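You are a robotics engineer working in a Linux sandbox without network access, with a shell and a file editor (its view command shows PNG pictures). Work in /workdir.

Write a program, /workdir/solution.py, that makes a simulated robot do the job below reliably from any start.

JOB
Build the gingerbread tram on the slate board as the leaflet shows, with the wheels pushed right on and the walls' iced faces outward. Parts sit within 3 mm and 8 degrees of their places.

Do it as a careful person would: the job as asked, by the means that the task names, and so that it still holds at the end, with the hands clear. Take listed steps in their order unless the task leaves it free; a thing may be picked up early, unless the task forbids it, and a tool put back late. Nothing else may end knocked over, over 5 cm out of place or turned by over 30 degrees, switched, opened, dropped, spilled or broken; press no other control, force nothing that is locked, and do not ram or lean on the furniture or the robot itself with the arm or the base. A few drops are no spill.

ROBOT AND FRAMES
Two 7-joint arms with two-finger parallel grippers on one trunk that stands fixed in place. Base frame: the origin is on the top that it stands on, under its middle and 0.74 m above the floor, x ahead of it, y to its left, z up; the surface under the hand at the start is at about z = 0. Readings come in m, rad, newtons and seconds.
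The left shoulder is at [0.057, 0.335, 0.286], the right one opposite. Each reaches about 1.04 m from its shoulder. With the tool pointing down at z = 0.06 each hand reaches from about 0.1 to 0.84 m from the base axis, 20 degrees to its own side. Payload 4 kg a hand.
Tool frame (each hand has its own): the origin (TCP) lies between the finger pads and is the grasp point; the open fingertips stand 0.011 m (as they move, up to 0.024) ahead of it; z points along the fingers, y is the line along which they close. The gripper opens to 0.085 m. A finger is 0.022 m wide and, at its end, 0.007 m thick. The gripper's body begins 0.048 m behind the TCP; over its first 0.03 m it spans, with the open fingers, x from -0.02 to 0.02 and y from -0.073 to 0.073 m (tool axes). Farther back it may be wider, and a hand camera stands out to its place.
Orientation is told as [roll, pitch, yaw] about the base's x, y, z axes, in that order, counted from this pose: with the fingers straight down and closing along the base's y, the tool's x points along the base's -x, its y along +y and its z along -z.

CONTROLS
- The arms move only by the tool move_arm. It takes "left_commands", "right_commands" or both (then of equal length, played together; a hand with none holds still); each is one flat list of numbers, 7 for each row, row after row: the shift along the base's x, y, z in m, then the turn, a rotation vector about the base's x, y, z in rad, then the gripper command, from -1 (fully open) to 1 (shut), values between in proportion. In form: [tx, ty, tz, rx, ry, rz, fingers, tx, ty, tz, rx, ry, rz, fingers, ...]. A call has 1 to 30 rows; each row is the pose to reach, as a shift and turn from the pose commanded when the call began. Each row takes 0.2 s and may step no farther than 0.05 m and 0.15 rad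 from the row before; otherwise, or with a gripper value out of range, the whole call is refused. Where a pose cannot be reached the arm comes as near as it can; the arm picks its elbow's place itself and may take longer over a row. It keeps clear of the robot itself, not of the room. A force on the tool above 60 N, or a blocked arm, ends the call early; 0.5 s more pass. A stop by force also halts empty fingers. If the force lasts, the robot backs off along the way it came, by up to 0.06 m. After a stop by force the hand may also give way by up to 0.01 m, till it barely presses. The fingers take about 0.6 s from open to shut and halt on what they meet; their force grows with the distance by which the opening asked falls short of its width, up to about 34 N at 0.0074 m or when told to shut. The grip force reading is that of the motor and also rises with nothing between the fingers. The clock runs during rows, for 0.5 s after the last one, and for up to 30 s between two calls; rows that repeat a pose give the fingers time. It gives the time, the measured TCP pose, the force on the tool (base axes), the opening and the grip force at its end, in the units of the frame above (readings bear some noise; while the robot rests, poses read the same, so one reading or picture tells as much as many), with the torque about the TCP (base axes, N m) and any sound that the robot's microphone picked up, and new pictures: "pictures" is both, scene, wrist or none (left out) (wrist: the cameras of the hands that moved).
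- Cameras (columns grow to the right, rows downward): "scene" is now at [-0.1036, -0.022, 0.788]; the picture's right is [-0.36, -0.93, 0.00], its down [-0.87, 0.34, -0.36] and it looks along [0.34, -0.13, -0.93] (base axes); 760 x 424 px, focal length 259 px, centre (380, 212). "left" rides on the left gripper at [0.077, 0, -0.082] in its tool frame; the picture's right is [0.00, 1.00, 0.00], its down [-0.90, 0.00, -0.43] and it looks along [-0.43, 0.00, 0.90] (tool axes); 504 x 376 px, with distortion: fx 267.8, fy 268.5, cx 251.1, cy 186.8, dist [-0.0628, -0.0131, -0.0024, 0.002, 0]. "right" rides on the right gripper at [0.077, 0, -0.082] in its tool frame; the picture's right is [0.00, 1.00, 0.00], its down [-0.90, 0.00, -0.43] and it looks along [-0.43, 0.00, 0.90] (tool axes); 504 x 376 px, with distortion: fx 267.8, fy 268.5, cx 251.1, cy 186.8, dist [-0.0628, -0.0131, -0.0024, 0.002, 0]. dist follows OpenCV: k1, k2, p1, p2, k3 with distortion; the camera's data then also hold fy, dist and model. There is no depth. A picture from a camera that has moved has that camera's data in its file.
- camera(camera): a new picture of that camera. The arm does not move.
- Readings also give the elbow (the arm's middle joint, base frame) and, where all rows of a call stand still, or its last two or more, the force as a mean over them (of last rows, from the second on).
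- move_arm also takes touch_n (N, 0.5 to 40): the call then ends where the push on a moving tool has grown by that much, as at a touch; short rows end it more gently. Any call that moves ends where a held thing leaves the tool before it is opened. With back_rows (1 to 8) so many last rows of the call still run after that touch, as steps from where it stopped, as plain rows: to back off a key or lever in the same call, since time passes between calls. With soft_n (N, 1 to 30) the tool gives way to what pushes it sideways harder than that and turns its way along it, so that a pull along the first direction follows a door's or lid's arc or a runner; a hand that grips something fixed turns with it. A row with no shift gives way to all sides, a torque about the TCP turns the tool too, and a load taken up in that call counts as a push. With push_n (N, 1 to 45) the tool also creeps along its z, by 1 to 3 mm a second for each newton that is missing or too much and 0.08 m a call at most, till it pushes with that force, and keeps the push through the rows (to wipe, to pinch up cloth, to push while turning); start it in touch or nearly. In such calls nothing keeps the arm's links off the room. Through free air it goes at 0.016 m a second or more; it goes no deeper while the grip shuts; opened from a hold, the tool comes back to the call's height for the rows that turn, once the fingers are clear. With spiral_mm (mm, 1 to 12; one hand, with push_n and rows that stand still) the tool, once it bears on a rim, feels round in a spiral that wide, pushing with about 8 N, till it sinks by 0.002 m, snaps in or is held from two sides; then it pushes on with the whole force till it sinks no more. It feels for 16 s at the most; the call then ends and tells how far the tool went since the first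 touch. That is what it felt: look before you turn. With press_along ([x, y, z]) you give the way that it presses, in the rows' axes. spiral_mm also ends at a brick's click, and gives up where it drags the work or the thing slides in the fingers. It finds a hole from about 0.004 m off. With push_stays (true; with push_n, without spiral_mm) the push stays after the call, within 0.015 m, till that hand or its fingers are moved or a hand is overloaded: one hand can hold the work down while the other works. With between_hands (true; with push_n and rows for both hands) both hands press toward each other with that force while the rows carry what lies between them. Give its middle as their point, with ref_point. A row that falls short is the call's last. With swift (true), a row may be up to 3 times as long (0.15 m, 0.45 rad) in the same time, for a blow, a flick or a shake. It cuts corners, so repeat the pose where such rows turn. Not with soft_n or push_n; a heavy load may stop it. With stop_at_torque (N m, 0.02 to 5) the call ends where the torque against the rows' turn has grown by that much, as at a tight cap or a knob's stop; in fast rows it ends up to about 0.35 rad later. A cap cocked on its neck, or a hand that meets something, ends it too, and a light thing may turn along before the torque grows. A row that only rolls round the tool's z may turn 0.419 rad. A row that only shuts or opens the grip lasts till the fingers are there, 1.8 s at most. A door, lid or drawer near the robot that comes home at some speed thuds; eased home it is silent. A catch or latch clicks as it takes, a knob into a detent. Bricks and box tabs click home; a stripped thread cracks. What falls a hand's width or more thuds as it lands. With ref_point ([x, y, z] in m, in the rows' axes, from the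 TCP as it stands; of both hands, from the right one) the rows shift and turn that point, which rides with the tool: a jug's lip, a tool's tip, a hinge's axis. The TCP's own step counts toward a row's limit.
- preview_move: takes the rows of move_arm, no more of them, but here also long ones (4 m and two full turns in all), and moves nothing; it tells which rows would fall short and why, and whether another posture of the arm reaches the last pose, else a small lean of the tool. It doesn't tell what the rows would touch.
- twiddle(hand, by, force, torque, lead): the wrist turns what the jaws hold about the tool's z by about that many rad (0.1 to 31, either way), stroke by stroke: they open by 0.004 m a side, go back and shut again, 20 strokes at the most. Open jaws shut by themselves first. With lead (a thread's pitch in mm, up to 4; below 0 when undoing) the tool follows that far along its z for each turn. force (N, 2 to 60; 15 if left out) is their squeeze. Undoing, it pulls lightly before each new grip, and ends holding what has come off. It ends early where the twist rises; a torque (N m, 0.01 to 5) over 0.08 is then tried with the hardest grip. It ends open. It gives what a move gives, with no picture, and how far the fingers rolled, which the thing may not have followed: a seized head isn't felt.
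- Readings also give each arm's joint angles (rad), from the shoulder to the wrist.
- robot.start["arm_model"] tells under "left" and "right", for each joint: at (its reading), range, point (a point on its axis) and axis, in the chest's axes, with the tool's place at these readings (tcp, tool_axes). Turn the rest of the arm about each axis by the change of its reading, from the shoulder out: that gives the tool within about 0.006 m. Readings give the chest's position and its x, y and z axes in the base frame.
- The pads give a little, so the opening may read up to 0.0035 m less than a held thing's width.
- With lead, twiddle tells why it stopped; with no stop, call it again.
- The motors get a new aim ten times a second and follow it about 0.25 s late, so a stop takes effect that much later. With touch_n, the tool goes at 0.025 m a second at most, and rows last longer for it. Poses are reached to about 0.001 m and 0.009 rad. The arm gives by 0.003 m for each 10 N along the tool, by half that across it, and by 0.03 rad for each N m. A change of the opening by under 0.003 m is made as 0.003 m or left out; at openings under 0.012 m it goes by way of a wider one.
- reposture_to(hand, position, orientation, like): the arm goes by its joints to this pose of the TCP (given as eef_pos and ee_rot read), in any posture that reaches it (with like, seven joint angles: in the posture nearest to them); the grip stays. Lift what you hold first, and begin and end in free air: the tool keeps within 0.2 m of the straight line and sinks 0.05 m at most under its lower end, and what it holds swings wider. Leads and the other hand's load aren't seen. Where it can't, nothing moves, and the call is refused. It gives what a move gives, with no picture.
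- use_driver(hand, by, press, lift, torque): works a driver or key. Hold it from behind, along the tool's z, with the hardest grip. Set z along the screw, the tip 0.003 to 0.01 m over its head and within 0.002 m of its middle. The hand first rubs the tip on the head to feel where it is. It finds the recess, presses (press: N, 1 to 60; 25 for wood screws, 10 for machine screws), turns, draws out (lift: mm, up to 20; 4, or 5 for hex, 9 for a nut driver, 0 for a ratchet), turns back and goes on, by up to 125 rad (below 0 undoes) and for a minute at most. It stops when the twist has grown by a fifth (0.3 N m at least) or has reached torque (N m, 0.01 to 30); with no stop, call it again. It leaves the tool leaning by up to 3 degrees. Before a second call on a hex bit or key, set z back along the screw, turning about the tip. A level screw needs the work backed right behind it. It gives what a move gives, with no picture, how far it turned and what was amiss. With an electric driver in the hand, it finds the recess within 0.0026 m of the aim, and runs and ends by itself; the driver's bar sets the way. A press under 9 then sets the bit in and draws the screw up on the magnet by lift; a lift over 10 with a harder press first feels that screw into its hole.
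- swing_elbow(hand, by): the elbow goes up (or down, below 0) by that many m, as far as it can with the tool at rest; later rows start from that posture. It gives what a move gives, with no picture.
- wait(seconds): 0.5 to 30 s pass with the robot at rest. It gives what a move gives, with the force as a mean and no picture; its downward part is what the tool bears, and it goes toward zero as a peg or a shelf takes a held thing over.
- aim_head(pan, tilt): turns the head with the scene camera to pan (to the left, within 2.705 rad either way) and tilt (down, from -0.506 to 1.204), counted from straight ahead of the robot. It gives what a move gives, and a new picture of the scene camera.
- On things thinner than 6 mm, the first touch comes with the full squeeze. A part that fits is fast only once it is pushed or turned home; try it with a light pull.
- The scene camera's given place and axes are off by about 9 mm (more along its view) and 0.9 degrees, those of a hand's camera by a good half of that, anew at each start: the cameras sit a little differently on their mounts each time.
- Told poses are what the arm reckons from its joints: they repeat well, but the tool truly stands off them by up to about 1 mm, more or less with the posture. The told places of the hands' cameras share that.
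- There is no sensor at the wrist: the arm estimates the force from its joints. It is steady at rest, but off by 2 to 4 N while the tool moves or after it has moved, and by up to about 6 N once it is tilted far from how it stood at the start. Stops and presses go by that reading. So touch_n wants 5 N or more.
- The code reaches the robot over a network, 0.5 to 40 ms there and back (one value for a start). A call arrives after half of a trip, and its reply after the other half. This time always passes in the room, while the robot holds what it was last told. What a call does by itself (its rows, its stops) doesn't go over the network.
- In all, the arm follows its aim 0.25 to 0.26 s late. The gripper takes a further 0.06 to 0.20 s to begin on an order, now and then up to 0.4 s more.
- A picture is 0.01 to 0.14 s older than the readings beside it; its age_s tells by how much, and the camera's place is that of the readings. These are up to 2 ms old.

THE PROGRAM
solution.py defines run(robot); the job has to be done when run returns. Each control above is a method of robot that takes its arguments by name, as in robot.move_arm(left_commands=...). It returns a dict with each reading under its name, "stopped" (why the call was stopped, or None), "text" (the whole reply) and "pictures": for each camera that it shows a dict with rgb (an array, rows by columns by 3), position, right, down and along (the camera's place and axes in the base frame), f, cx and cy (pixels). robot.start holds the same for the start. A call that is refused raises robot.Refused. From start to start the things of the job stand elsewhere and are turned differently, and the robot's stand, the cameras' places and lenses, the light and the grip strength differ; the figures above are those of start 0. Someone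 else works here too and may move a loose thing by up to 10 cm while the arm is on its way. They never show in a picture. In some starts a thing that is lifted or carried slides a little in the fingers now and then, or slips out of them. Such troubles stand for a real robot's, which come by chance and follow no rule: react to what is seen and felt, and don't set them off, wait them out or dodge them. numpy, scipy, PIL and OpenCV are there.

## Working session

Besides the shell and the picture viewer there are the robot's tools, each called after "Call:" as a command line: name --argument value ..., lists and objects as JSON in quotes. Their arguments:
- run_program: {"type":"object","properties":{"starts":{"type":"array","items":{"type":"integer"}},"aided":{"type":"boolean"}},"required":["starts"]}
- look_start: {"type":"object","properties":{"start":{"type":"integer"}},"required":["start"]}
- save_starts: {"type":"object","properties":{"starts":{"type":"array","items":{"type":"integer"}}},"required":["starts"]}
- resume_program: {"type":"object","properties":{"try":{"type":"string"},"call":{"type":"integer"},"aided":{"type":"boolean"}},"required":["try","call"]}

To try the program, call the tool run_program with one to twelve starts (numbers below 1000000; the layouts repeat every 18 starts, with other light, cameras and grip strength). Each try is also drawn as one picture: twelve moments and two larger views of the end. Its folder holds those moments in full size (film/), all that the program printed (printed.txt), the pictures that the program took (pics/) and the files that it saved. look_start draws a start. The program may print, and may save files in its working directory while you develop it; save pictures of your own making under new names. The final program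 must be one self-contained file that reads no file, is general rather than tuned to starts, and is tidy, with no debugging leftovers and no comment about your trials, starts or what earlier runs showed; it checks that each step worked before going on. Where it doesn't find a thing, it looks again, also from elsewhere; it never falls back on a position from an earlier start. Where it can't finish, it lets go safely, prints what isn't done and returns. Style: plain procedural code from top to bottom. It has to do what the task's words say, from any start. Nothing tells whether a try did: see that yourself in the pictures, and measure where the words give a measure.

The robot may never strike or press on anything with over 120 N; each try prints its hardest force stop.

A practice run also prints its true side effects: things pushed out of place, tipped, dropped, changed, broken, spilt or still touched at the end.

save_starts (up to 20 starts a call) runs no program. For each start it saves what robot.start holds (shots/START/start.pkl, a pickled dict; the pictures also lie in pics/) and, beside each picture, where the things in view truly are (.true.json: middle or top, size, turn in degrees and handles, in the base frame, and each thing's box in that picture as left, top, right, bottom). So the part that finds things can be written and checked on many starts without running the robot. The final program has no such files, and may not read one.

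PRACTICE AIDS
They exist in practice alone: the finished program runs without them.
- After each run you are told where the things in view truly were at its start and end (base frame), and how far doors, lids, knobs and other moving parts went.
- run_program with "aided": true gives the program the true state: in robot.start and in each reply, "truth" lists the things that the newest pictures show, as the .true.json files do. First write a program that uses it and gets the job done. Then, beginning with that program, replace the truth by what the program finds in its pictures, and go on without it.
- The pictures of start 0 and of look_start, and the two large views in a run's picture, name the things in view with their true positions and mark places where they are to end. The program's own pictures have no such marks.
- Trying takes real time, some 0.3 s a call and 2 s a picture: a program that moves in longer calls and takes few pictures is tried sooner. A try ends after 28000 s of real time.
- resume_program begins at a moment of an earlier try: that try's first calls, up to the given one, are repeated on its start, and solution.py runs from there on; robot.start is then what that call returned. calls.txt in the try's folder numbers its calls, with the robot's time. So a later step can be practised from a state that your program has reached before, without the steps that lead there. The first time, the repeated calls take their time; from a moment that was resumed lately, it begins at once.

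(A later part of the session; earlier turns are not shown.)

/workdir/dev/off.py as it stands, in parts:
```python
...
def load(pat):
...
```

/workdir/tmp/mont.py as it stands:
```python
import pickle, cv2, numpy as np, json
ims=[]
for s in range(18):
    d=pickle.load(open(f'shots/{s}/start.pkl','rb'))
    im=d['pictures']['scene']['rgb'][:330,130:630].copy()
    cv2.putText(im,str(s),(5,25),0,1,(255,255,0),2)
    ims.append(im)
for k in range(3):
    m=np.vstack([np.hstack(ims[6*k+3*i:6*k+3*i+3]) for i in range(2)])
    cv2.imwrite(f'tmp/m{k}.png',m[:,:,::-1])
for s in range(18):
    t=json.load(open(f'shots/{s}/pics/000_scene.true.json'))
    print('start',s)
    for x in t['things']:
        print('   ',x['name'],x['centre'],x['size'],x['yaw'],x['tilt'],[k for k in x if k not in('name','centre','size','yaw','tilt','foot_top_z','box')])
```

```bash
cd /workdir; cat src/f_build.py
```

```text
# ---------------------------------------------------------------- choosing a grip

# For each kind of part: how far it goes in from its first touch, and the ways to hold it, best first.
# A way is the place of the fingertips (mm), the turn of the hand, and the part's width between the fingers.
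KINDS = {
    'wheel': (15, [((0, 8.3, -5.5), -90, 28)]),
    'floor': (13, [((0, 0, 14), 90, 40), ((0, 0, 2.5), 0, 54), ((0, 0, 14), 0, 24)]),
    'end wall': (14, [((0, 0, 38), -90, 74), ((0, 0, 48), 0, 6), ((0, 0, 48), 180, 6)]),
    'side wall': (60, [((-28, 0, 40), 0, 6), ((28, 0, 40), 180, 6)]),
    'roof': (16, [((0, 0, 9), 0, 30)]),
    'sign': (10, [((0, 0, 4), 90, 34), ((0, 0, 4), 0, 15)]),
    'pantograph': (13, [((0, 0, 14), 0, 6)])}

# The leaflet's steps: the part, its place on the board, and the parts that take it.
STEPS = [*[(f'wheel {k + 1}', at(x, y, 31.3, 0 if y > 0 else 180), ['board'])
           for k, (x, y) in enumerate(rectangle(64, 39.4))],
         ('floor', at(0, 0, 46), ['board']),
         ('end wall 1', at(70, 0, 56, -90), ['floor']), ('end wall 2', at(-70, 0, 56, 90), ['floor']),
         ('side wall 1', at(0, 23, 56), ['end wall 1', 'end wall 2']),
         ('side wall 2', at(0, -23, 56, 180), ['end wall 1', 'end wall 2']),
         ('roof', at(0, 0, 116), ['end wall 1', 'end wall 2', 'side wall 1', 'side wall 2']),
         ('sign 1', at(70, 0, 122, -90), ['roof', 'end wall 1']), ('sign 2', at(-70, 0, 122, 90), ['roof', 'end wall 2']),
         ('pantograph', at(0, 0, 136), ['roof'])]
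PLACE = {'board': np.eye(4), **{name: pose for name, pose, _ in STEPS}}
SUPPORTS = {name: supports for name, _, supports in STEPS}


def kind(name):
    return name.rstrip(' 1234')


def lookouts(hand, pose, height, asides):
    """Those of the poses above and beside this one that the hand can take."""
    poses = [above(pose, height, aside) for aside in asides]
    return [p for p in poses if clearance(p, FULLY_OPEN, all_but([]), load_of(hand)) > 0.003
            and posture(hand, p)[1] < 1] or [above(pose, height)]


def outer_lookout(hand, pose, name):
    """Above the pose and to its side, if possible on the side of the part's outer face."""
    aside = 0.06 * np.sign(pose[:3, 1] @ POSE[name][:3, 1] + 0.5)
    return lookouts(hand, pose, 0.08, (aside, -aside))[0]


def choose_grip(name, tried):
    """The best hand and hold that reach both the part and its place without touching anything else."""
    turns = [np.eye(4)] if 'wall' in name else [np.eye(4), HALF_TURN]
    goal = POSE['board'] @ PLACE[name]
    options = []
    for rank, (tips, yaw, width) in enumerate(KINDS[kind(name)][1]):
        opening = min((width + (10 if kind(name) == 'wheel' else 16)) * MM, FULLY_OPEN)
        for lean, hand, before, after in itertools.product((0, 15, -15, 30, -30), HANDS, turns, turns[:1 + (kind(name) != 'wheel')]):
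            hold = at(*tips, yaw) @ at(z=6) @ at(pitch=lean) @ DOWN @ frame(z=6 * MM - fingertip_lead(width * MM))
            start, end = POSE[name] @ before @ hold, goal @ after @ hold
            key = hand, rank, lean, before is HALF_TURN, after is HALF_TURN
            cost = rank * 0.5 + abs(lean) / 20 + 0.5 * abs(start[1, 3] - SIDE[hand] * 0.3) + 0.4 * tried.count(key)
            options.append({'cost': cost, 'key': key, 'hand': hand, 'hold': before @ hold, 'turn': before @ after,
                            'start': start, 'end': end, 'width': width * MM, 'opening': opening})
    best = {'cost': 6}
    for grip in sorted(options, key=lambda grip: grip['cost']):
        if grip['cost'] > best['cost']:
            break
        gap = min(clearance(grip['start'], grip['opening'], all_but([name])),
                  clearance(grip['end'], grip['width'], all_but([name])))
        if gap > 0:
            grip['cost'] += max(0, 0.004 - gap) * 50 + sum(posture(grip['hand'], raised(grip[moment], height))[1]
                                                         for moment in ('start', 'end') for height in (0, TRAVEL_HEIGHT))
            best = min(best, grip, key=lambda grip: grip['cost'])
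    if 'hand' not in best:
        raise Trouble(f'no way to take hold of the {name}')
    NOTE('grip', name, best['key'], best['cost'])
    return best


# ---------------------------------------------------------------- taking a part

def pick(name, grip):
    hand, hold, names = grip['hand'], grip['hold'], group(name)
    OPENING[hand] = grip['opening']
    travel(hand, outer_lookout(hand, grip['start'], name), grip['start'])
    views = [look(hand)]
    found = spot(views[0], names, POSE[names[0]], 0.13)
    if found is None:
        SHOW(name + ' unseen', views)
        put(names, NOWHERE)
        raise Trouble(f'the {names[0]} is not where it was seen')
    put(names, found['pose'])
    change = way_between(grip['start'], POSE[name] @ hold)
    if norm(change[:3]) > 10 * MM or norm(change[3:]) > 0.15:
        raise Trouble(f'the {names[0]} has been moved')

    top = corners([(SOLID[name], POSE[name])])[:, 2].max()
    hover = top + 8 * MM - place(POSE[name] @ hold, [0, 0, fingertip_lead(grip['opening'])])[2]
    go(hand, above(POSE[name] @ hold, 0.07), above(POSE[name] @ hold, hover))
    views.append(look(hand))
    put(names, fit(views, names, ON_TABLE)['pose'])
    found = fit(views, [name], SEATED)
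    NOTE('part', name, as_six(inv(POSE[name]) @ found['pose']) / MM, found['share'], found['count'], 'z', POSE[names[0]][2, 3] / MM)
    if found['share'] < 0.55:
        SHOW(name + ' unclear', views)
        raise Trouble(f'the {name} is not as expected')
    POSE[name] = found['pose']
    SHOW(name + ' pick', views)

    grip['start'] = POSE[name] @ hold
    go(hand, above(grip['start'], hover))
    move(hand, grip['start'], step=0.005, touch_n=10)
    if norm((tool(hand) - grip['start'])[:3, 3]) > 3 * MM:
        raise Trouble(f'the fingers have met something on their way down to the {name}')
    width = set_fingers(hand, max(grip['width'] - 5 * MM, grip['width'] / 2))
    NOTE('width', width / MM, NOW[hand + '_finger_force'], NOW[hand + '_ft_force'])
    if not holding(hand) or width > grip['width'] + 2 * MM:
        raise Trouble(f'the fingers have missed the {name}')
    POSE[name], CARRIER[name] = inv(tool(hand)) @ POSE[name] @ grip['turn'], hand
    go(hand, above(AIM[hand], 0.025), step=0.004)


def measure_held(name, hand, views):
    """Fits the part's pose in the fingers. All pictures show it alike, against different backgrounds."""
    if not holding(hand):
        raise Trouble(f'the {name} has slipped out of the fingers')
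    last = views[-1]
    alike = [dict(view, camera=last['camera'], hidden=moved([view['fingers'], *all_but([name])], last['camera'] @ inv(view['camera'])))
             for view in views]
    found = refine(alike, [(SOLID[name], POSE[name])], last['tool'], [1 * MM, 1.5 * MM, 1.5 * MM, 0.004, 0.015, 0.004], (), (7, 3, 2))
    NOTE('held', name, as_six(inv(last['tool']) @ found['pose']) / MM, found['share'], found['count'])
    return inv(last['tool']) @ found['pose'] @ POSE[name]


# ---------------------------------------------------------------- setting a part in

def way_out(name):
    """The direction in which the part would come off the tram."""
    return POSE['board'][:3, :3] @ PLACE[name][:3, 1 if kind(name) == 'wheel' else 2]


def measure_place(name, views):
    """Where the part belongs, judged by the parts that take it."""
    tram, supports = group('board'), SUPPORTS[name]
    found = fit(views, tram, ON_TABLE)
    put(tram, found['pose'])
    near = fit(views, supports, [0.5 * MM] * 3 + [0.004, 0.004, 0.008], (2, 2))
    NOTE('place', POSE['board'][:3, 3] / MM, found['share'], found['count'], as_six(inv(POSE[supports[0]]) @ near['pose']) / MM, near['share'], near['count'])
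    if found['share'] < 0.5:
        SHOW(name + ' lost tram', views)
        raise Trouble('the tram is not as expected')
    return near['pose'] @ inv(PLACE[supports[0]]) @ PLACE[name]


def look_at_place(name, hand, clear):
    """Carries the part over the tram and takes pictures from both sides of its place."""
    for _ in range(3):
        board = POSE['board']
        home = board @ PLACE[name] @ inv(POSE[name])
        poses = lookouts(hand, shifted(home, way_out(name) * clear), 0.05, (0.085, -0.085))
        travel(hand, *poses, home)
        views = [look(hand)]
        found = spot(views[0], group('board'), board, 0.13)
        if found is None:
            SHOW(name + ' no board', views)
            find('board', [])
            continue
        put(group('board'), found['pose'])
        if norm(corners([(BOARD, board)]) - corners([(BOARD, found['pose'])])).max() < 15 * MM:
            for pose in poses[1:]:
                go(hand, pose)
                views.append(look(hand))
            return views
    raise Trouble('the board does not stay in sight')


def line_up(hand, goal, tip, out):
    """The arm stops anywhere within its dead band, so it comes in anew till the part's tip is right over its place."""
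    for k in range(6):
        off = place(goal, tip) - place(tool(hand), tip)
        if k and norm(np.cross(off, out)) < (0.2 + 0.04 * k) * MM:
            break
        aim = shifted(goal, place(goal, tip) - goal[:3, 3] - tool(hand)[:3, :3] @ tip) if k else goal
        go(hand, shifted(aim, (2 * out + 1.5 * np.array([np.cos(2.4 * k), np.sin(2.4 * k), 0]) + UP) * MM), aim)
    NOTE('lined', k, off / MM, way_between(tool(hand), goal)[3:] / MM)


def push(hand, home, out, to):
    """Pushes gently along the way in till the part is so far from home, or bears. Gives how far from home it is."""
    move(hand, shifted(AIM[hand], out * (to - (AIM[hand] - home)[:3, 3] @ out)), step=0.001, touch_n=8)
    NOTE('pushed', POSE['board'][:3, :3].T @ (tool(hand) - home)[:3, 3] / MM, NOW[hand + '_ft_force'])
    return (tool(hand) - home)[:3, 3] @ out


def push_wheel_on(name, hand, home, depth):
    """A wheel that misses its stub shoves the board along, so this is ruled out by sight before it goes right on."""
    out = way_out(name)
    push(hand, home, out, depth - 6 * MM)
    found = fit([look(hand)], group('board'), ROUGHLY, (12, 6, 3, 2))
    shoved = (POSE['board'] @ PLACE[name] - found['pose'] @ PLACE[name])[:3, 3] @ out
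    NOTE('shoved', shoved / MM, found['share'])
    if shoved > 2 * MM:
        put(group('board'), found['pose'])
        return False
    return push(hand, home, out, -2.5 * MM) < 3 * MM


def lower_in(name, hand, home, depth):
    """Lowers the part, feeling round for the opening where it bears. True once it is in far enough to be let go."""
    out, catch = way_out(name), min(depth, 30 * MM)
    left = push(hand, home, out, -2.5 * MM)
    for _ in range(2):
        if left < 2.5 * MM:
            break
        felt = move(hand, AIM[hand], push_n=10, spiral_mm=2.5, press_along=(-out).tolist())
        left = (tool(hand) - home)[:3, 3] @ out
        NOTE('spiral', POSE['board'][:3, :3].T @ (tool(hand) - home)[:3, 3] / MM, felt and felt[29:100])
        if left < catch - 5 * MM:
            break
    return left < catch - 2 * MM


def insert(name, hand):
    depth = KINDS[kind(name)][0] * MM
    clear = depth + 4 * MM
    views = look_at_place(name, hand, clear)
    for _ in range(3):
        entry = shifted(measure_place(name, views) @ inv(measure_held(name, hand, views)), way_out(name) * clear)
        go(hand, above(entry, 0.03), entry)
        views.append(look(hand))
        POSE[name] = measure_held(name, hand, views)
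        home, out = measure_place(name, views) @ inv(POSE[name]), way_out(name)
        SHOW(name + ' place', views)
        tip = place(POSE[name], [0, 0, 0 if kind(name) == 'wheel' else SOLID[name]['low'][2]])
        line_up(hand, shifted(home, out * (depth + 2.5 * MM)), tip, out)
        if (push_wheel_on if kind(name) == 'wheel' else lower_in)(name, hand, home, depth):
            release(hand)
            return
        go(hand, shifted(AIM[hand], out * (clear - (AIM[hand] - home)[:3, 3] @ out)), step=0.004)
        views = look_at_place(name, hand, clear)
    raise Trouble(f'the {name} does not go in')


def release(hand):
    """Opens the fingers a little and lifts them off whatever they held."""
    for name in load_of(hand):
        POSE[name] = tool(hand) @ POSE[name]
        del CARRIER[name]
    set_fingers(hand, max(NOW[hand + '_grip_width'] + 9 * MM, 15 * MM))
    move(hand, above(AIM[hand], 0.05), step=0.015)


def check(name, hand):
    """Makes sure by sight that the part sits in its place."""
    go(hand, outer_lookout(hand, above(AIM[hand], -0.05), name))
    views, let_go_at = [look(hand)], POSE[name]
    POSE[name], CARRIER[name] = POSE['board'] @ PLACE[name], 'board'
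    put(group('board'), fit(views, group('board')[:-1], ON_TABLE)['pose'])
    spread = [0.7 * MM, 3 * MM, 0.7 * MM] if kind(name) == 'wheel' else [0.7 * MM, 0.7 * MM, 3 * MM]
    found = fit(views, [name], spread + [0.03] * 3, (8, 4, 2))
    off = as_six(inv(POSE[name]) @ found['pose'])
    NOTE('CHECK', name, off / MM, found['share'], found['count'])
    SHOW(name + ' check', views)
    if found['share'] < 0.55 or np.abs(off[:3]).max() > 3 * MM or norm(off[3:]) > 0.08:
        POSE[name] = found['pose'] if found['share'] > 0.55 else let_go_at
        del CARRIER[name]
        raise Trouble(f'the {name} does not sit in its place')


# ---------------------------------------------------------------- the job

def free_hand(grip):
    """After a mishap: puts what the hand still holds back where it was taken, and lifts the hand clear."""
    hand = grip['hand']
    if load_of(hand) and holding(hand):
        travel(hand, above(grip['start'], 0.03))
        move(hand, above(grip['start'], -1 * MM), step=0.002, touch_n=8)
    release(hand)


def build(name):
    tried = []
    for _ in range(6):
        grip = None
        try:
            if POSE[name][0, 3] > 5:
                find(group(name)[0], [])
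            grip = choose_grip(name, tried)
            pick(name, grip)
            insert(name, grip['hand'])
            check(name, grip['hand'])
            return
        except Trouble as trouble:
            print(f'Trying again: {trouble}')
            NOTE('TROUBLE', name, trouble)
            if grip:
                SHOW(name + ' trouble', [look(grip['hand'])])
                tried.append(grip['key'])
                free_hand(grip)
    raise Trouble(f'the {name} could not be set in')


def run(robot):
    NOW.update(robot.start, robot=robot)
    AIM.update({hand: tool(hand) for hand in HANDS})
    try:
        survey()
        for name, _, _ in STEPS:
            build(name)
    except Trouble as trouble:
        print(f'Stopping: {trouble}')
    for hand in HANDS:
        park(hand)
    missing = [name for name, _, _ in STEPS if CARRIER.get(name) != 'board']
    print('Not done: ' + ', '.join(missing) if missing else 'The tram is built.')
```

```bash
cd /workdir; ls runs; ls runs/019_start15 runs/019_start15/pics; cat runs/019_start15/printed.txt | head -40; cat tmp/d1.py dev/dv2.py dev/off.py dev/dims.py dev/crop.py dev/mont.py
```

```text
002_start1
003_start15
004_start15
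005_start15
006_start15
007_start7
008_start0
009_start0
010_start0
011_start15
012_start0
013_start0
014_start0
015_start0
016_start0
017_start0
018_start0
019_start15
runs/019_start15:
calls.txt
film
film.png
pics
printed.txt
solution.py

runs/019_start15/pics:
000_left.json
000_left.png
000_right.json
000_right.png
000_scene.json
000_scene.png
005_scene.json
005_scene.png
009_right.json
009_right.png
015_left.json
015_left.png
020_left.json
020_left.png
026_left.json
026_left.png
032_left.json
032_left.png
038_right.json
038_right.png
043_right.json
043_right.png
049_right.json
049_right.png
055_right.json
055_right.png
060_scene.json
060_scene.png
064_right.json
064_right.png
068_scene.json
068_scene.png
072_right.json
072_right.png
076_scene.json
076_scene.png
080_right.json
080_right.png
[3 23/10] guess board 0.585 [365.07 -29.11]
[6 36/15]   spot board [-12.74   1.45   0.5    3.4   -0.45 -28.44] 0.984 370
[10 52/21]   spot board [ 1.55  2.04  3.49  2.74 -3.57  4.32] 0.986 505
[14 68/26]   spot board [ 2.91 -3.55  4.26  2.16  7.6   0.45] 0.998 994
[19 76/29]   spot board [  2.65   3.67   4.46 -10.46   5.44  -0.24] 0.995 976
[24 85/33]   spot board [ -4.92   2.88   3.83  -3.01 -10.55   2.32] 0.989 979
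[24 85/33] calibrate left [-5.4  -6.39  2.58 -6.24 15.27  0.25  1.63 -3.08  0.   -2.16 -1.79  5.21] 0.193 3528
[29 97/37]   spot board [  0.35  -6.58   0.96  -5.1    4.86 -10.9 ] 0.976 525
[33 113/42]   spot board [-3.71  3.48  0.84  2.23  1.57  0.58] 0.995 990
[38 120/45]   spot board [ 2.32  4.61  0.84 -0.43 -5.83 -0.57] 0.983 843
[43 130/49]   spot board [ 5.78 -3.79  0.91 -8.74 -4.26  0.48] 0.977 916
[43 130/49] calibrate right [ 2.16 -3.03  0.2  -6.19  6.64 -1.01 -4.07  0.33 -0.   -3.14 -2.16  3.5 ] 0.200 3331
[43 130/50] guess leaflet 0.608 [ -9.73 435.13]
Looking again: it found no way there; nothing moved
[47 139/57] guess board 0.585 [365.07 -29.11]
[50 153/62]   spot board [ -7.76   0.6   -0.51  -0.7   -3.51 -25.59] 0.992 374
[50 153/63] guess leaflet 0.608 [ -9.73 435.13]
Looking again: it found no way there; nothing moved
[53 166/71] guess board 0.586 [365.07 -29.11]
[56 180/76]   spot board [ -7.92   1.01  -0.34  -0.8   -3.25 -25.02] 0.992 383
[56 180/77] guess leaflet 0.608 [ -9.73 435.13]
Looking again: it found no way there; nothing moved
[59 193/85] guess board 0.585 [365.07 -29.11]
[62 207/91]   spot board [ -7.75   0.97  -0.36  -1.64  -2.24 -25.38] 0.987 375
[62 207/92] guess leaflet 0.604 [ -9.73 435.13]
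Looking again: it found no way there; nothing moved
Stopping: not everything was found
Not done: wheel 1, wheel 2, wheel 3, wheel 4, floor, end wall 1, end wall 2, side wall 1, side wall 2, roof, sign 1, sign 2, pantograph
exec(open('/workdir/dev/dv2.py').read())
for s in map(int,sys.argv[1:]):
    d=pickle.load(open(f'shots/{s}/start.pkl','rb')); v=make_view(d['pictures']['scene'],np.eye(4)); T=truth(s); t=time.time(); out=[]
    T={'leaflet':[],**T}
    for n,tr in T.items():
        solid,held=STANDING[n]; B=[(solid,np.eye(4)),*held.values()]; per=2*np.pi if 'wall' in n or n=='leaflet' else np.pi
        r=search_table(v,B,per); o=n[:4]+':'
        for sc,p in r[:2+(n=='sign 1')]:
            e=min([(norm(p[:2,3]-c[:2]),wrap(yaw_of(p)-y-np.pi,per)) for c,y in tr] or [(9,0)])
            o+=' %.2f'%sc+('(%d,%d)'%(e[0]*1000,np.degrees(e[1])) if e[0]<0.05 else 'x' if tr else '[%.2f %.2f %d]'%(*p[:2,3],np.degrees(yaw_of(p))))
        out.append(o)
    print(s,' | '.join(out),'%.0fs'%(time.time()-t),flush=True)
import pickle,glob,sys,json,time
for f in('a_geom','b_parts','c_see'): exec(open('/workdir/src/%s.py'%f).read())
np.set_printoptions(precision=2,suppress=True,linewidth=170)
_s=open('/workdir/dev/dv.py').read(); exec(_s[_s.index('def draw'):_s.index('def bundle')])
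def truth(s):
    T={}
    for c in ['scene','left','right']:
        for x in json.load(open(f'/workdir/shots/{s}/pics/000_{c}.true.json'))['things']: T[(x['name'],tuple(x['centre']))]=x
    out={}
    for (n,c),x in T.items(): out.setdefault(n,[]).append((np.array(c),np.radians(x['yaw'])))
    g=lambda n:[(np.mean([c for c,y in out[n]],0),out[n][0][1])] if n in out else []
    return {'board':g('slate board'),'floor':g('gingerbread floor'),'roof':g('gingerbread roof'),'side wall holder':g('gingerbread side wall'),'end wall holder':g('gingerbread end wall'),'wheel holder':g('chocolate wheel'),'pantograph holder':g('chocolate pantograph'),'sign 1':out['marzipan sign']}
import glob,sys
exec(open('/workdir/solution.py').read())
def load(pat):
    d=pickle.load(open(sorted(glob.glob('/workdir/runs/'+pat+'*.pkl'))[0],'rb'))
    for D,k in((POSE,'POSE'),(CARRIER,'CARRIER'),(MOUNT,'MOUNT'),(NOW,'NOW')): D.clear(); D.update(d[k])
    for v in d['views']:
        v['rgb']=white_balanced(v['raw']); v['hidden']=[]
        if 'tool' in v:
            h=v.get('hand') or min(HANDS,key=lambda h:norm(tool(h)[:3,3]-v['tool'][:3,3])); v['hand']=h
            v['fingers']=gripper(v.get('width',NOW[h+'_grip_width'])),v['tool']; v['hidden']=[v['fingers']]+[(SOLID[n],v['tool']@POSE[n]) for n in load_of(h)]
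    return d['views']
def zoom(v,bodies,box,sc=5):
    """turned picture, box in turned 1x px"""
    im=overlay(v,bodies,sc); x0,y0,x1,y1=[t*sc for t in box]; return im[y0:y1,x0:x1]
def mont(ims,out='/workdir/tmp/a.png',cols=1):
    H=max(i.shape[0] for i in ims);W=max(i.shape[1] for i in ims)
    ims=[cv2.copyMakeBorder(np.ascontiguousarray(i),0,H-i.shape[0],0,W-i.shape[1],0) for i in ims]
    while len(ims)%cols: ims.append(np.zeros_like(ims[0]))
    cv2.imwrite(out,np.vstack([np.hstack(ims[i:i+cols]) for i in range(0,len(ims),cols)]))
exec(open('/workdir/dev/off.py').read())
def sets_for(name, pats):
    """each set: views, start pose, others, spread"""
    out=[]
    for pat in pats:
      for f in sorted(glob.glob('/workdir/runs/'+pat+'*.pkl')):
        V=load(f[len('/workdir/runs/'):-4])
        if name not in POSE or 'tool' not in V[0]: continue
        if CARRIER.get(name) in HANDS:
            t=V[-1]['tool']; W=[]; tc=V[-1]['camera']
            for v in V:
                c=tc@inv(v['camera']); W.append(dict(v,camera=c@v['camera'],hidden=moved([v['fingers']]+all_but([name]),c)))
            out.append(dict(f=f[-28:-4],V=W,pose=t@POSE[name],others=[],held=True))
        else:
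            if name not in f.replace('_',' ') and CARRIER.get(name,name)!='board': continue
            out.append(dict(f=f[-28:-4],V=V,pose=POSE[name],others=all_but([name]),held=False))
    return out
def dims(make,D,keys,sets,minshare=0.6,verbose=True,vs=(0.15*MM,0.0006)):
    D=dict(D); keep=[]
    for s in sets:
        r=refine(s['V'],[(make(D),np.eye(4))],s['pose'],[2*MM]*3+[0.03]*3,s['others'],(5,3,2))
        if r['share']>minshare and r['count']>30: s['start']=s['pose']; s['pose']=r['pose']; keep.append(s)
    nk=len(keys)
    for it in range(3):
        m=make(D); M2=[]
        for k in keys:
            for eps in(1e-5,-1e-5):
                m2=make({**D,k:D[k]+eps})
                if m2['edges'].shape==m['edges'].shape: break
            M2.append((m2,eps))
        H=np.eye(nk)/1.5**2; g=np.zeros(nk); res=[]
        for s in keep:
            F=[match_edges(v,m,s['pose'],s['others']+v['hidden'],2) for v in s['V']]
            dd=[np.array([(seen_points(m2,f['chosen'],place(inv(s['pose']),v['camera'][:3,3]))-f['points'])/eps for m2,eps in M2]) for v,f in zip(s['V'],F)]; nv=len(F)
            def errors(x):
                return np.concatenate([misfit(v,dict(f,points=f['points']+np.tensordot(x[:nk]/MM,d,1)),s['pose']@nudge(x[nk:nk+6]),v['camera']@nudge(x[nk+6+6*i:][:6])) for i,(v,f,d) in enumerate(zip(s['V'],F,dd))])
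            spread=np.r_[[1e-9]*nk,[2*MM]*3,[0.03]*3,([vs[0]]*3+[vs[1]]*3)*nv]; w=np.concatenate([f['weight'] for f in F])
            x,_=solve(errors,w,np.zeros(len(spread)),spread,0.6); e=errors(x); res.append(e)
            spread[:nk]=MM; J=np.array([(errors(x+1e-6*u)-e)/1e-6 for u in np.eye(len(x))]).T*spread
            t=(w/0.6/(1+(e/0.6)**2))**2; N=J.T@(J*t[:,None]); b=J.T@(t*e); N[nk:,nk:]+=np.eye(len(x)-nk); b[nk:]+=(x/spread)[nk:]
            K=N[:nk,nk:]@np.linalg.inv(N[nk:,nk:]); H+=N[:nk,:nk]-K@N[nk:,:nk]; g+=b[:nk]-K@b[nk:]
            s['pose']=s['pose']@nudge(x[nk:nk+6])
        st=-np.linalg.solve(H,g)
        for k,d in zip(keys,st): D[k]+=d
    print(len(keep),'sets; median %.3f'%np.median(abs(np.concatenate(res))),' '.join('%s=%.2f(%.2f)'%(k,D[k],s) for k,s in zip(keys,np.diag(np.linalg.inv(H))**.5)))
    if verbose:
        for s in keep: print('   ',s['f'],s['held'],as_six(inv(s['start'])@s['pose'])/MM,'z %.2f'%(s['pose'][2,3]/MM))
    return D
def mk_floor(D): return model(
    prism('ginger', rectangle(D['L'], D['W'], radius=D['r']), 'z', 10-D['t'], 10, D['b']),
    prism('red', rectangle(D['sl'], D['sw'], radius=3), 'z', 10, D['sh'], D['sb']),
    *[prism('hollow', circle(D['hd'], s * D['hx']), 'z', 10, 10.02) for s in BOTH],
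    *[prism('hollow', rectangle(D['ow'], D['ol'], s * D['ox']), 'z', 10, 10.02) for s in BOTH])
D_floor=dict(L=176,W=54,r=8,t=10,b=0.5,sl=40,sw=24,sh=24,sb=2.5,hd=6.4,hx=32,ow=6.3,ol=24.4,ox=70)
def mk_board(D): return model(
    prism('slate', rectangle(D['L'], D['W']), 'z', D['z0'], D['z1'], D['b']),
    prism('ginger', rectangle(D['cl'], D['cw']), 'z', D['z1']-2, 46, D['cb']),
    *[prism('icing', rectangle(D['rl'], D['rw'], 0, s * D['ry']), 'z', D['z1'], D['rz']) for s in BOTH],
    *[prism('icing', circle(D['ad'], s * D['ax'], D['az']), 'y', -D['ay'], D['ay'], D['ab']) for s in BOTH],
    *[prism('icing', circle(D['pd'], s * D['px']), 'z', 45, D['pz'], D['ab']) for s in BOTH])
D_board=dict(L=230,W=130,z0=0,z1=14,b=0.5,cl=110,cw=28,cb=0.5,rl=218,rw=3,ry=20,rz=15,ad=6,ax=32,az=31.5,ay=29,ab=1,pd=6,px=32,pz=59)
def mk_wheel(D): return model(
    prism('chocolate', circle(D['d']), 'y', -D['t'], D['t'], D['b']),
    *[prism('icing', circle(D['ro']), 'y', s * D['t'], s * (D['t']+0.3)) for s in BOTH],
    *[prism('chocolate', circle(D['ri']), 'y', s * D['t'], s * (D['t']+0.32)) for s in BOTH])
D_wheel=dict(d=28,t=5,b=0.3,ro=21,ri=16)
def mk_end(D): return model(
    prism('ginger', mirrored([(D['bw'], D['bz']), (D['bw'], 0), (D['W'], 0), (D['W'], D['H']), (D['so'], D['H']), (D['so'], D['sz']), (D['si'], D['sz']),
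                              (D['si'], D['H']), (D['tw'], D['H']), (D['tw'], D['tz'])]), 'y', -D['t'], D['t'], D['b']),
    prism('icing', band(D['iw'], D['m'], D['ih']), 'y', D['t'], D['iy']),
    prism('blue', band(D['ww'], D['w0'], D['w1']), 'y', D['t'], D['iy']+0.02),
    prism('yellow', band(D['iw'], D['y0'], D['m']), 'y', D['t'], D['iy']))
D_end=dict(bw=12,bz=-14,W=37,H=60,so=26.6,sz=30,si=19.5,tw=12,tz=76,t=3,b=0.2,iw=35.7,m=29,ih=57,iy=3.2,ww=28.2,w0=33.2,w1=53.2,y0=2.3)
def mk_side(D): return model(
    prism('ginger', mirrored([(D['si'], 0), (D['si'], D['sz']), (D['so'], D['sz']), (D['so'], 0), (D['L'], 0), (D['L'], D['H'])]), 'y', -D['t'], D['t'], D['b']),
    prism('icing', band(D['iw'], D['m'], D['ih']), 'y', D['t'], D['iy']),
    *[prism('blue', band(D['ww'], D['w0'], D['w1'], k * D['p']), 'y', D['t'], D['iy']+0.02) for k in np.arange(6) - 2.5],
    prism('yellow', band(D['iw'], D['y0'], D['m']), 'y', D['t'], D['iy']))
D_side=dict(si=66.5,sz=30,so=73.6,L=84,H=60,t=3,b=0.2,iw=129,m=29.5,ih=57,iy=3.2,ww=15.7,w0=33.6,w1=53.2,p=20.67,y0=2.3)
def mk_roof(D): return model(
    prism('ginger', rectangle(D['L'], D['W'], radius=D['r']), 'z', 6-D['t'], 6, D['b']),
    prism('icing', rectangle(D['cl'], D['cw'], radius=8), 'z', 5, D['ch'], D['cb']),
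    prism('hollow', rectangle(D['pl'], D['pw']), 'z', D['ch'], D['ch']+0.02),
    *[prism('icing', rectangle(D['sl'], D['sw'], 0, s * D['sy']), 'z', 6, D['sz']) for s in BOTH],
    *[prism('hollow', rectangle(D['ow'], D['ol'], s * D['ox']), 'z', 6, 6.02) for s in BOTH])
D_roof=dict(L=176,W=56,r=8,t=6,b=0.3,cl=96.4,cw=30.4,ch=20,cb=0.3,pl=16.4,pw=6.5,sl=116.2,sw=7.2,sy=21.5,sz=6.3,ow=6.8,ol=24.9,ox=70.1)
def mk_sign(D): return model(prism('red', rectangle(D['L'], D['W']), 'z', 0, D['H'], D['b']))
D_sign=dict(L=34,W=15,H=18,b=1)
def mk_panto(D): return model(
    prism('chocolate', mirrored([(D['tw'], D['tz']), (D['tw'], 0), (D['a'], 0), (D['W'], D['m']), (D['c'], D['H'])]), 'y', -D['t'], D['t'], D['b']),
    *[prism('icing', [(D['dw'], D['m']), (0, D['m']+D['dh']), (-D['dw'], D['m']), (0, D['m']-D['dh'])], 'y', s * D['t'], s * (D['t']+0.2)) for s in BOTH])
D_panto=dict(tw=8,tz=-13,a=10.5,W=25,m=19,c=9,H=38,t=2.9,b=0.2,dw=14.8,dh=12.4)
import sys,cv2,numpy as np
# crop.py out scale file:k:x0,y0,x1,y1 ...   (k-th view of a SHOW strip; box in 1x pixels of the turned picture)
ims=[]
for a in sys.argv[3:]:
    f,k,b=a.split(':'); im=cv2.imread(f); k=int(k); x0,y0,x1,y1=[2*int(t) for t in b.split(',')] if b else (0,0,1008,752)
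    im=im[y0:y1,1008*k+x0:1008*k+x1]; s=float(sys.argv[2]); ims.append(cv2.resize(im,None,fx=s,fy=s,interpolation=cv2.INTER_AREA))
H=max(i.shape[0] for i in ims); cv2.imwrite(sys.argv[1],np.hstack([cv2.copyMakeBorder(i,0,H-i.shape[0],0,4,0) for i in ims]))
import sys,cv2,numpy as np
out,cols,sc=sys.argv[1],int(sys.argv[2]),float(sys.argv[3])
rot=False
fs=sys.argv[4:]
if fs[0]=='-r': rot=True; fs=fs[1:]
ims=[]
for f in fs:
    im=cv2.imread(f)
    if rot: im=im[::-1,::-1].copy()
    im=cv2.resize(im,None,fx=sc,fy=sc,interpolation=cv2.INTER_CUBIC if sc>1 else cv2.INTER_AREA)
    cv2.putText(im,f.split('/')[-1][:-4],(3,14),0,0.45,(0,255,255),1)
    ims.append(im)
H=max(i.shape[0] for i in ims);W=max(i.shape[1] for i in ims)
ims=[cv2.copyMakeBorder(i,0,H-i.shape[0],0,W-i.shape[1],0) for i in ims]
while len(ims)%cols: ims.append(np.zeros_like(ims[0]))
cv2.imwrite(out,np.vstack([np.hstack(ims[i:i+cols]) for i in range(0,len(ims),cols)]))
```

```bash
cd /workdir; python dev/mont.py tmp/a.png 2 0.9 shots/{0,3,5,8,11,14}/pics/000_scene.png; python - <<'E'
import json
for s in range(18):
    T={}
    for c in ['scene','left','right']:
        for x in json.load(open(f'/workdir/shots/{s}/pics/000_{c}.true.json'))['things']: T[x['name']]=x
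    l=[v for k,v in T.items() if 'leaf' in k or 'instr' in k]
    print(s,[(x['name'],x['centre'],x['yaw']) for x in l])
E
```

```text
0 []
1 []
2 [('leaflet', [0.657, 0.027, 0.133], -82.0)]
3 []
4 []
5 []
6 [('leaflet', [0.49, 0.087, 0.133], -94.0)]
7 []
8 [('leaflet', [0.675, 0.152, 0.133], -89.0)]
9 []
10 [('leaflet', [0.659, -0.162, 0.133], -89.0)]
11 [('leaflet', [0.641, 0.161, 0.133], -92.0)]
12 [('leaflet', [0.683, -0.029, 0.133], -90.0)]
13 []
14 []
15 [('leaflet', [0.681, 0.042, 0.133], -85.0)]
16 []
17 [('leaflet', [0.679, -0.042, 0.133], -91.0)]
```

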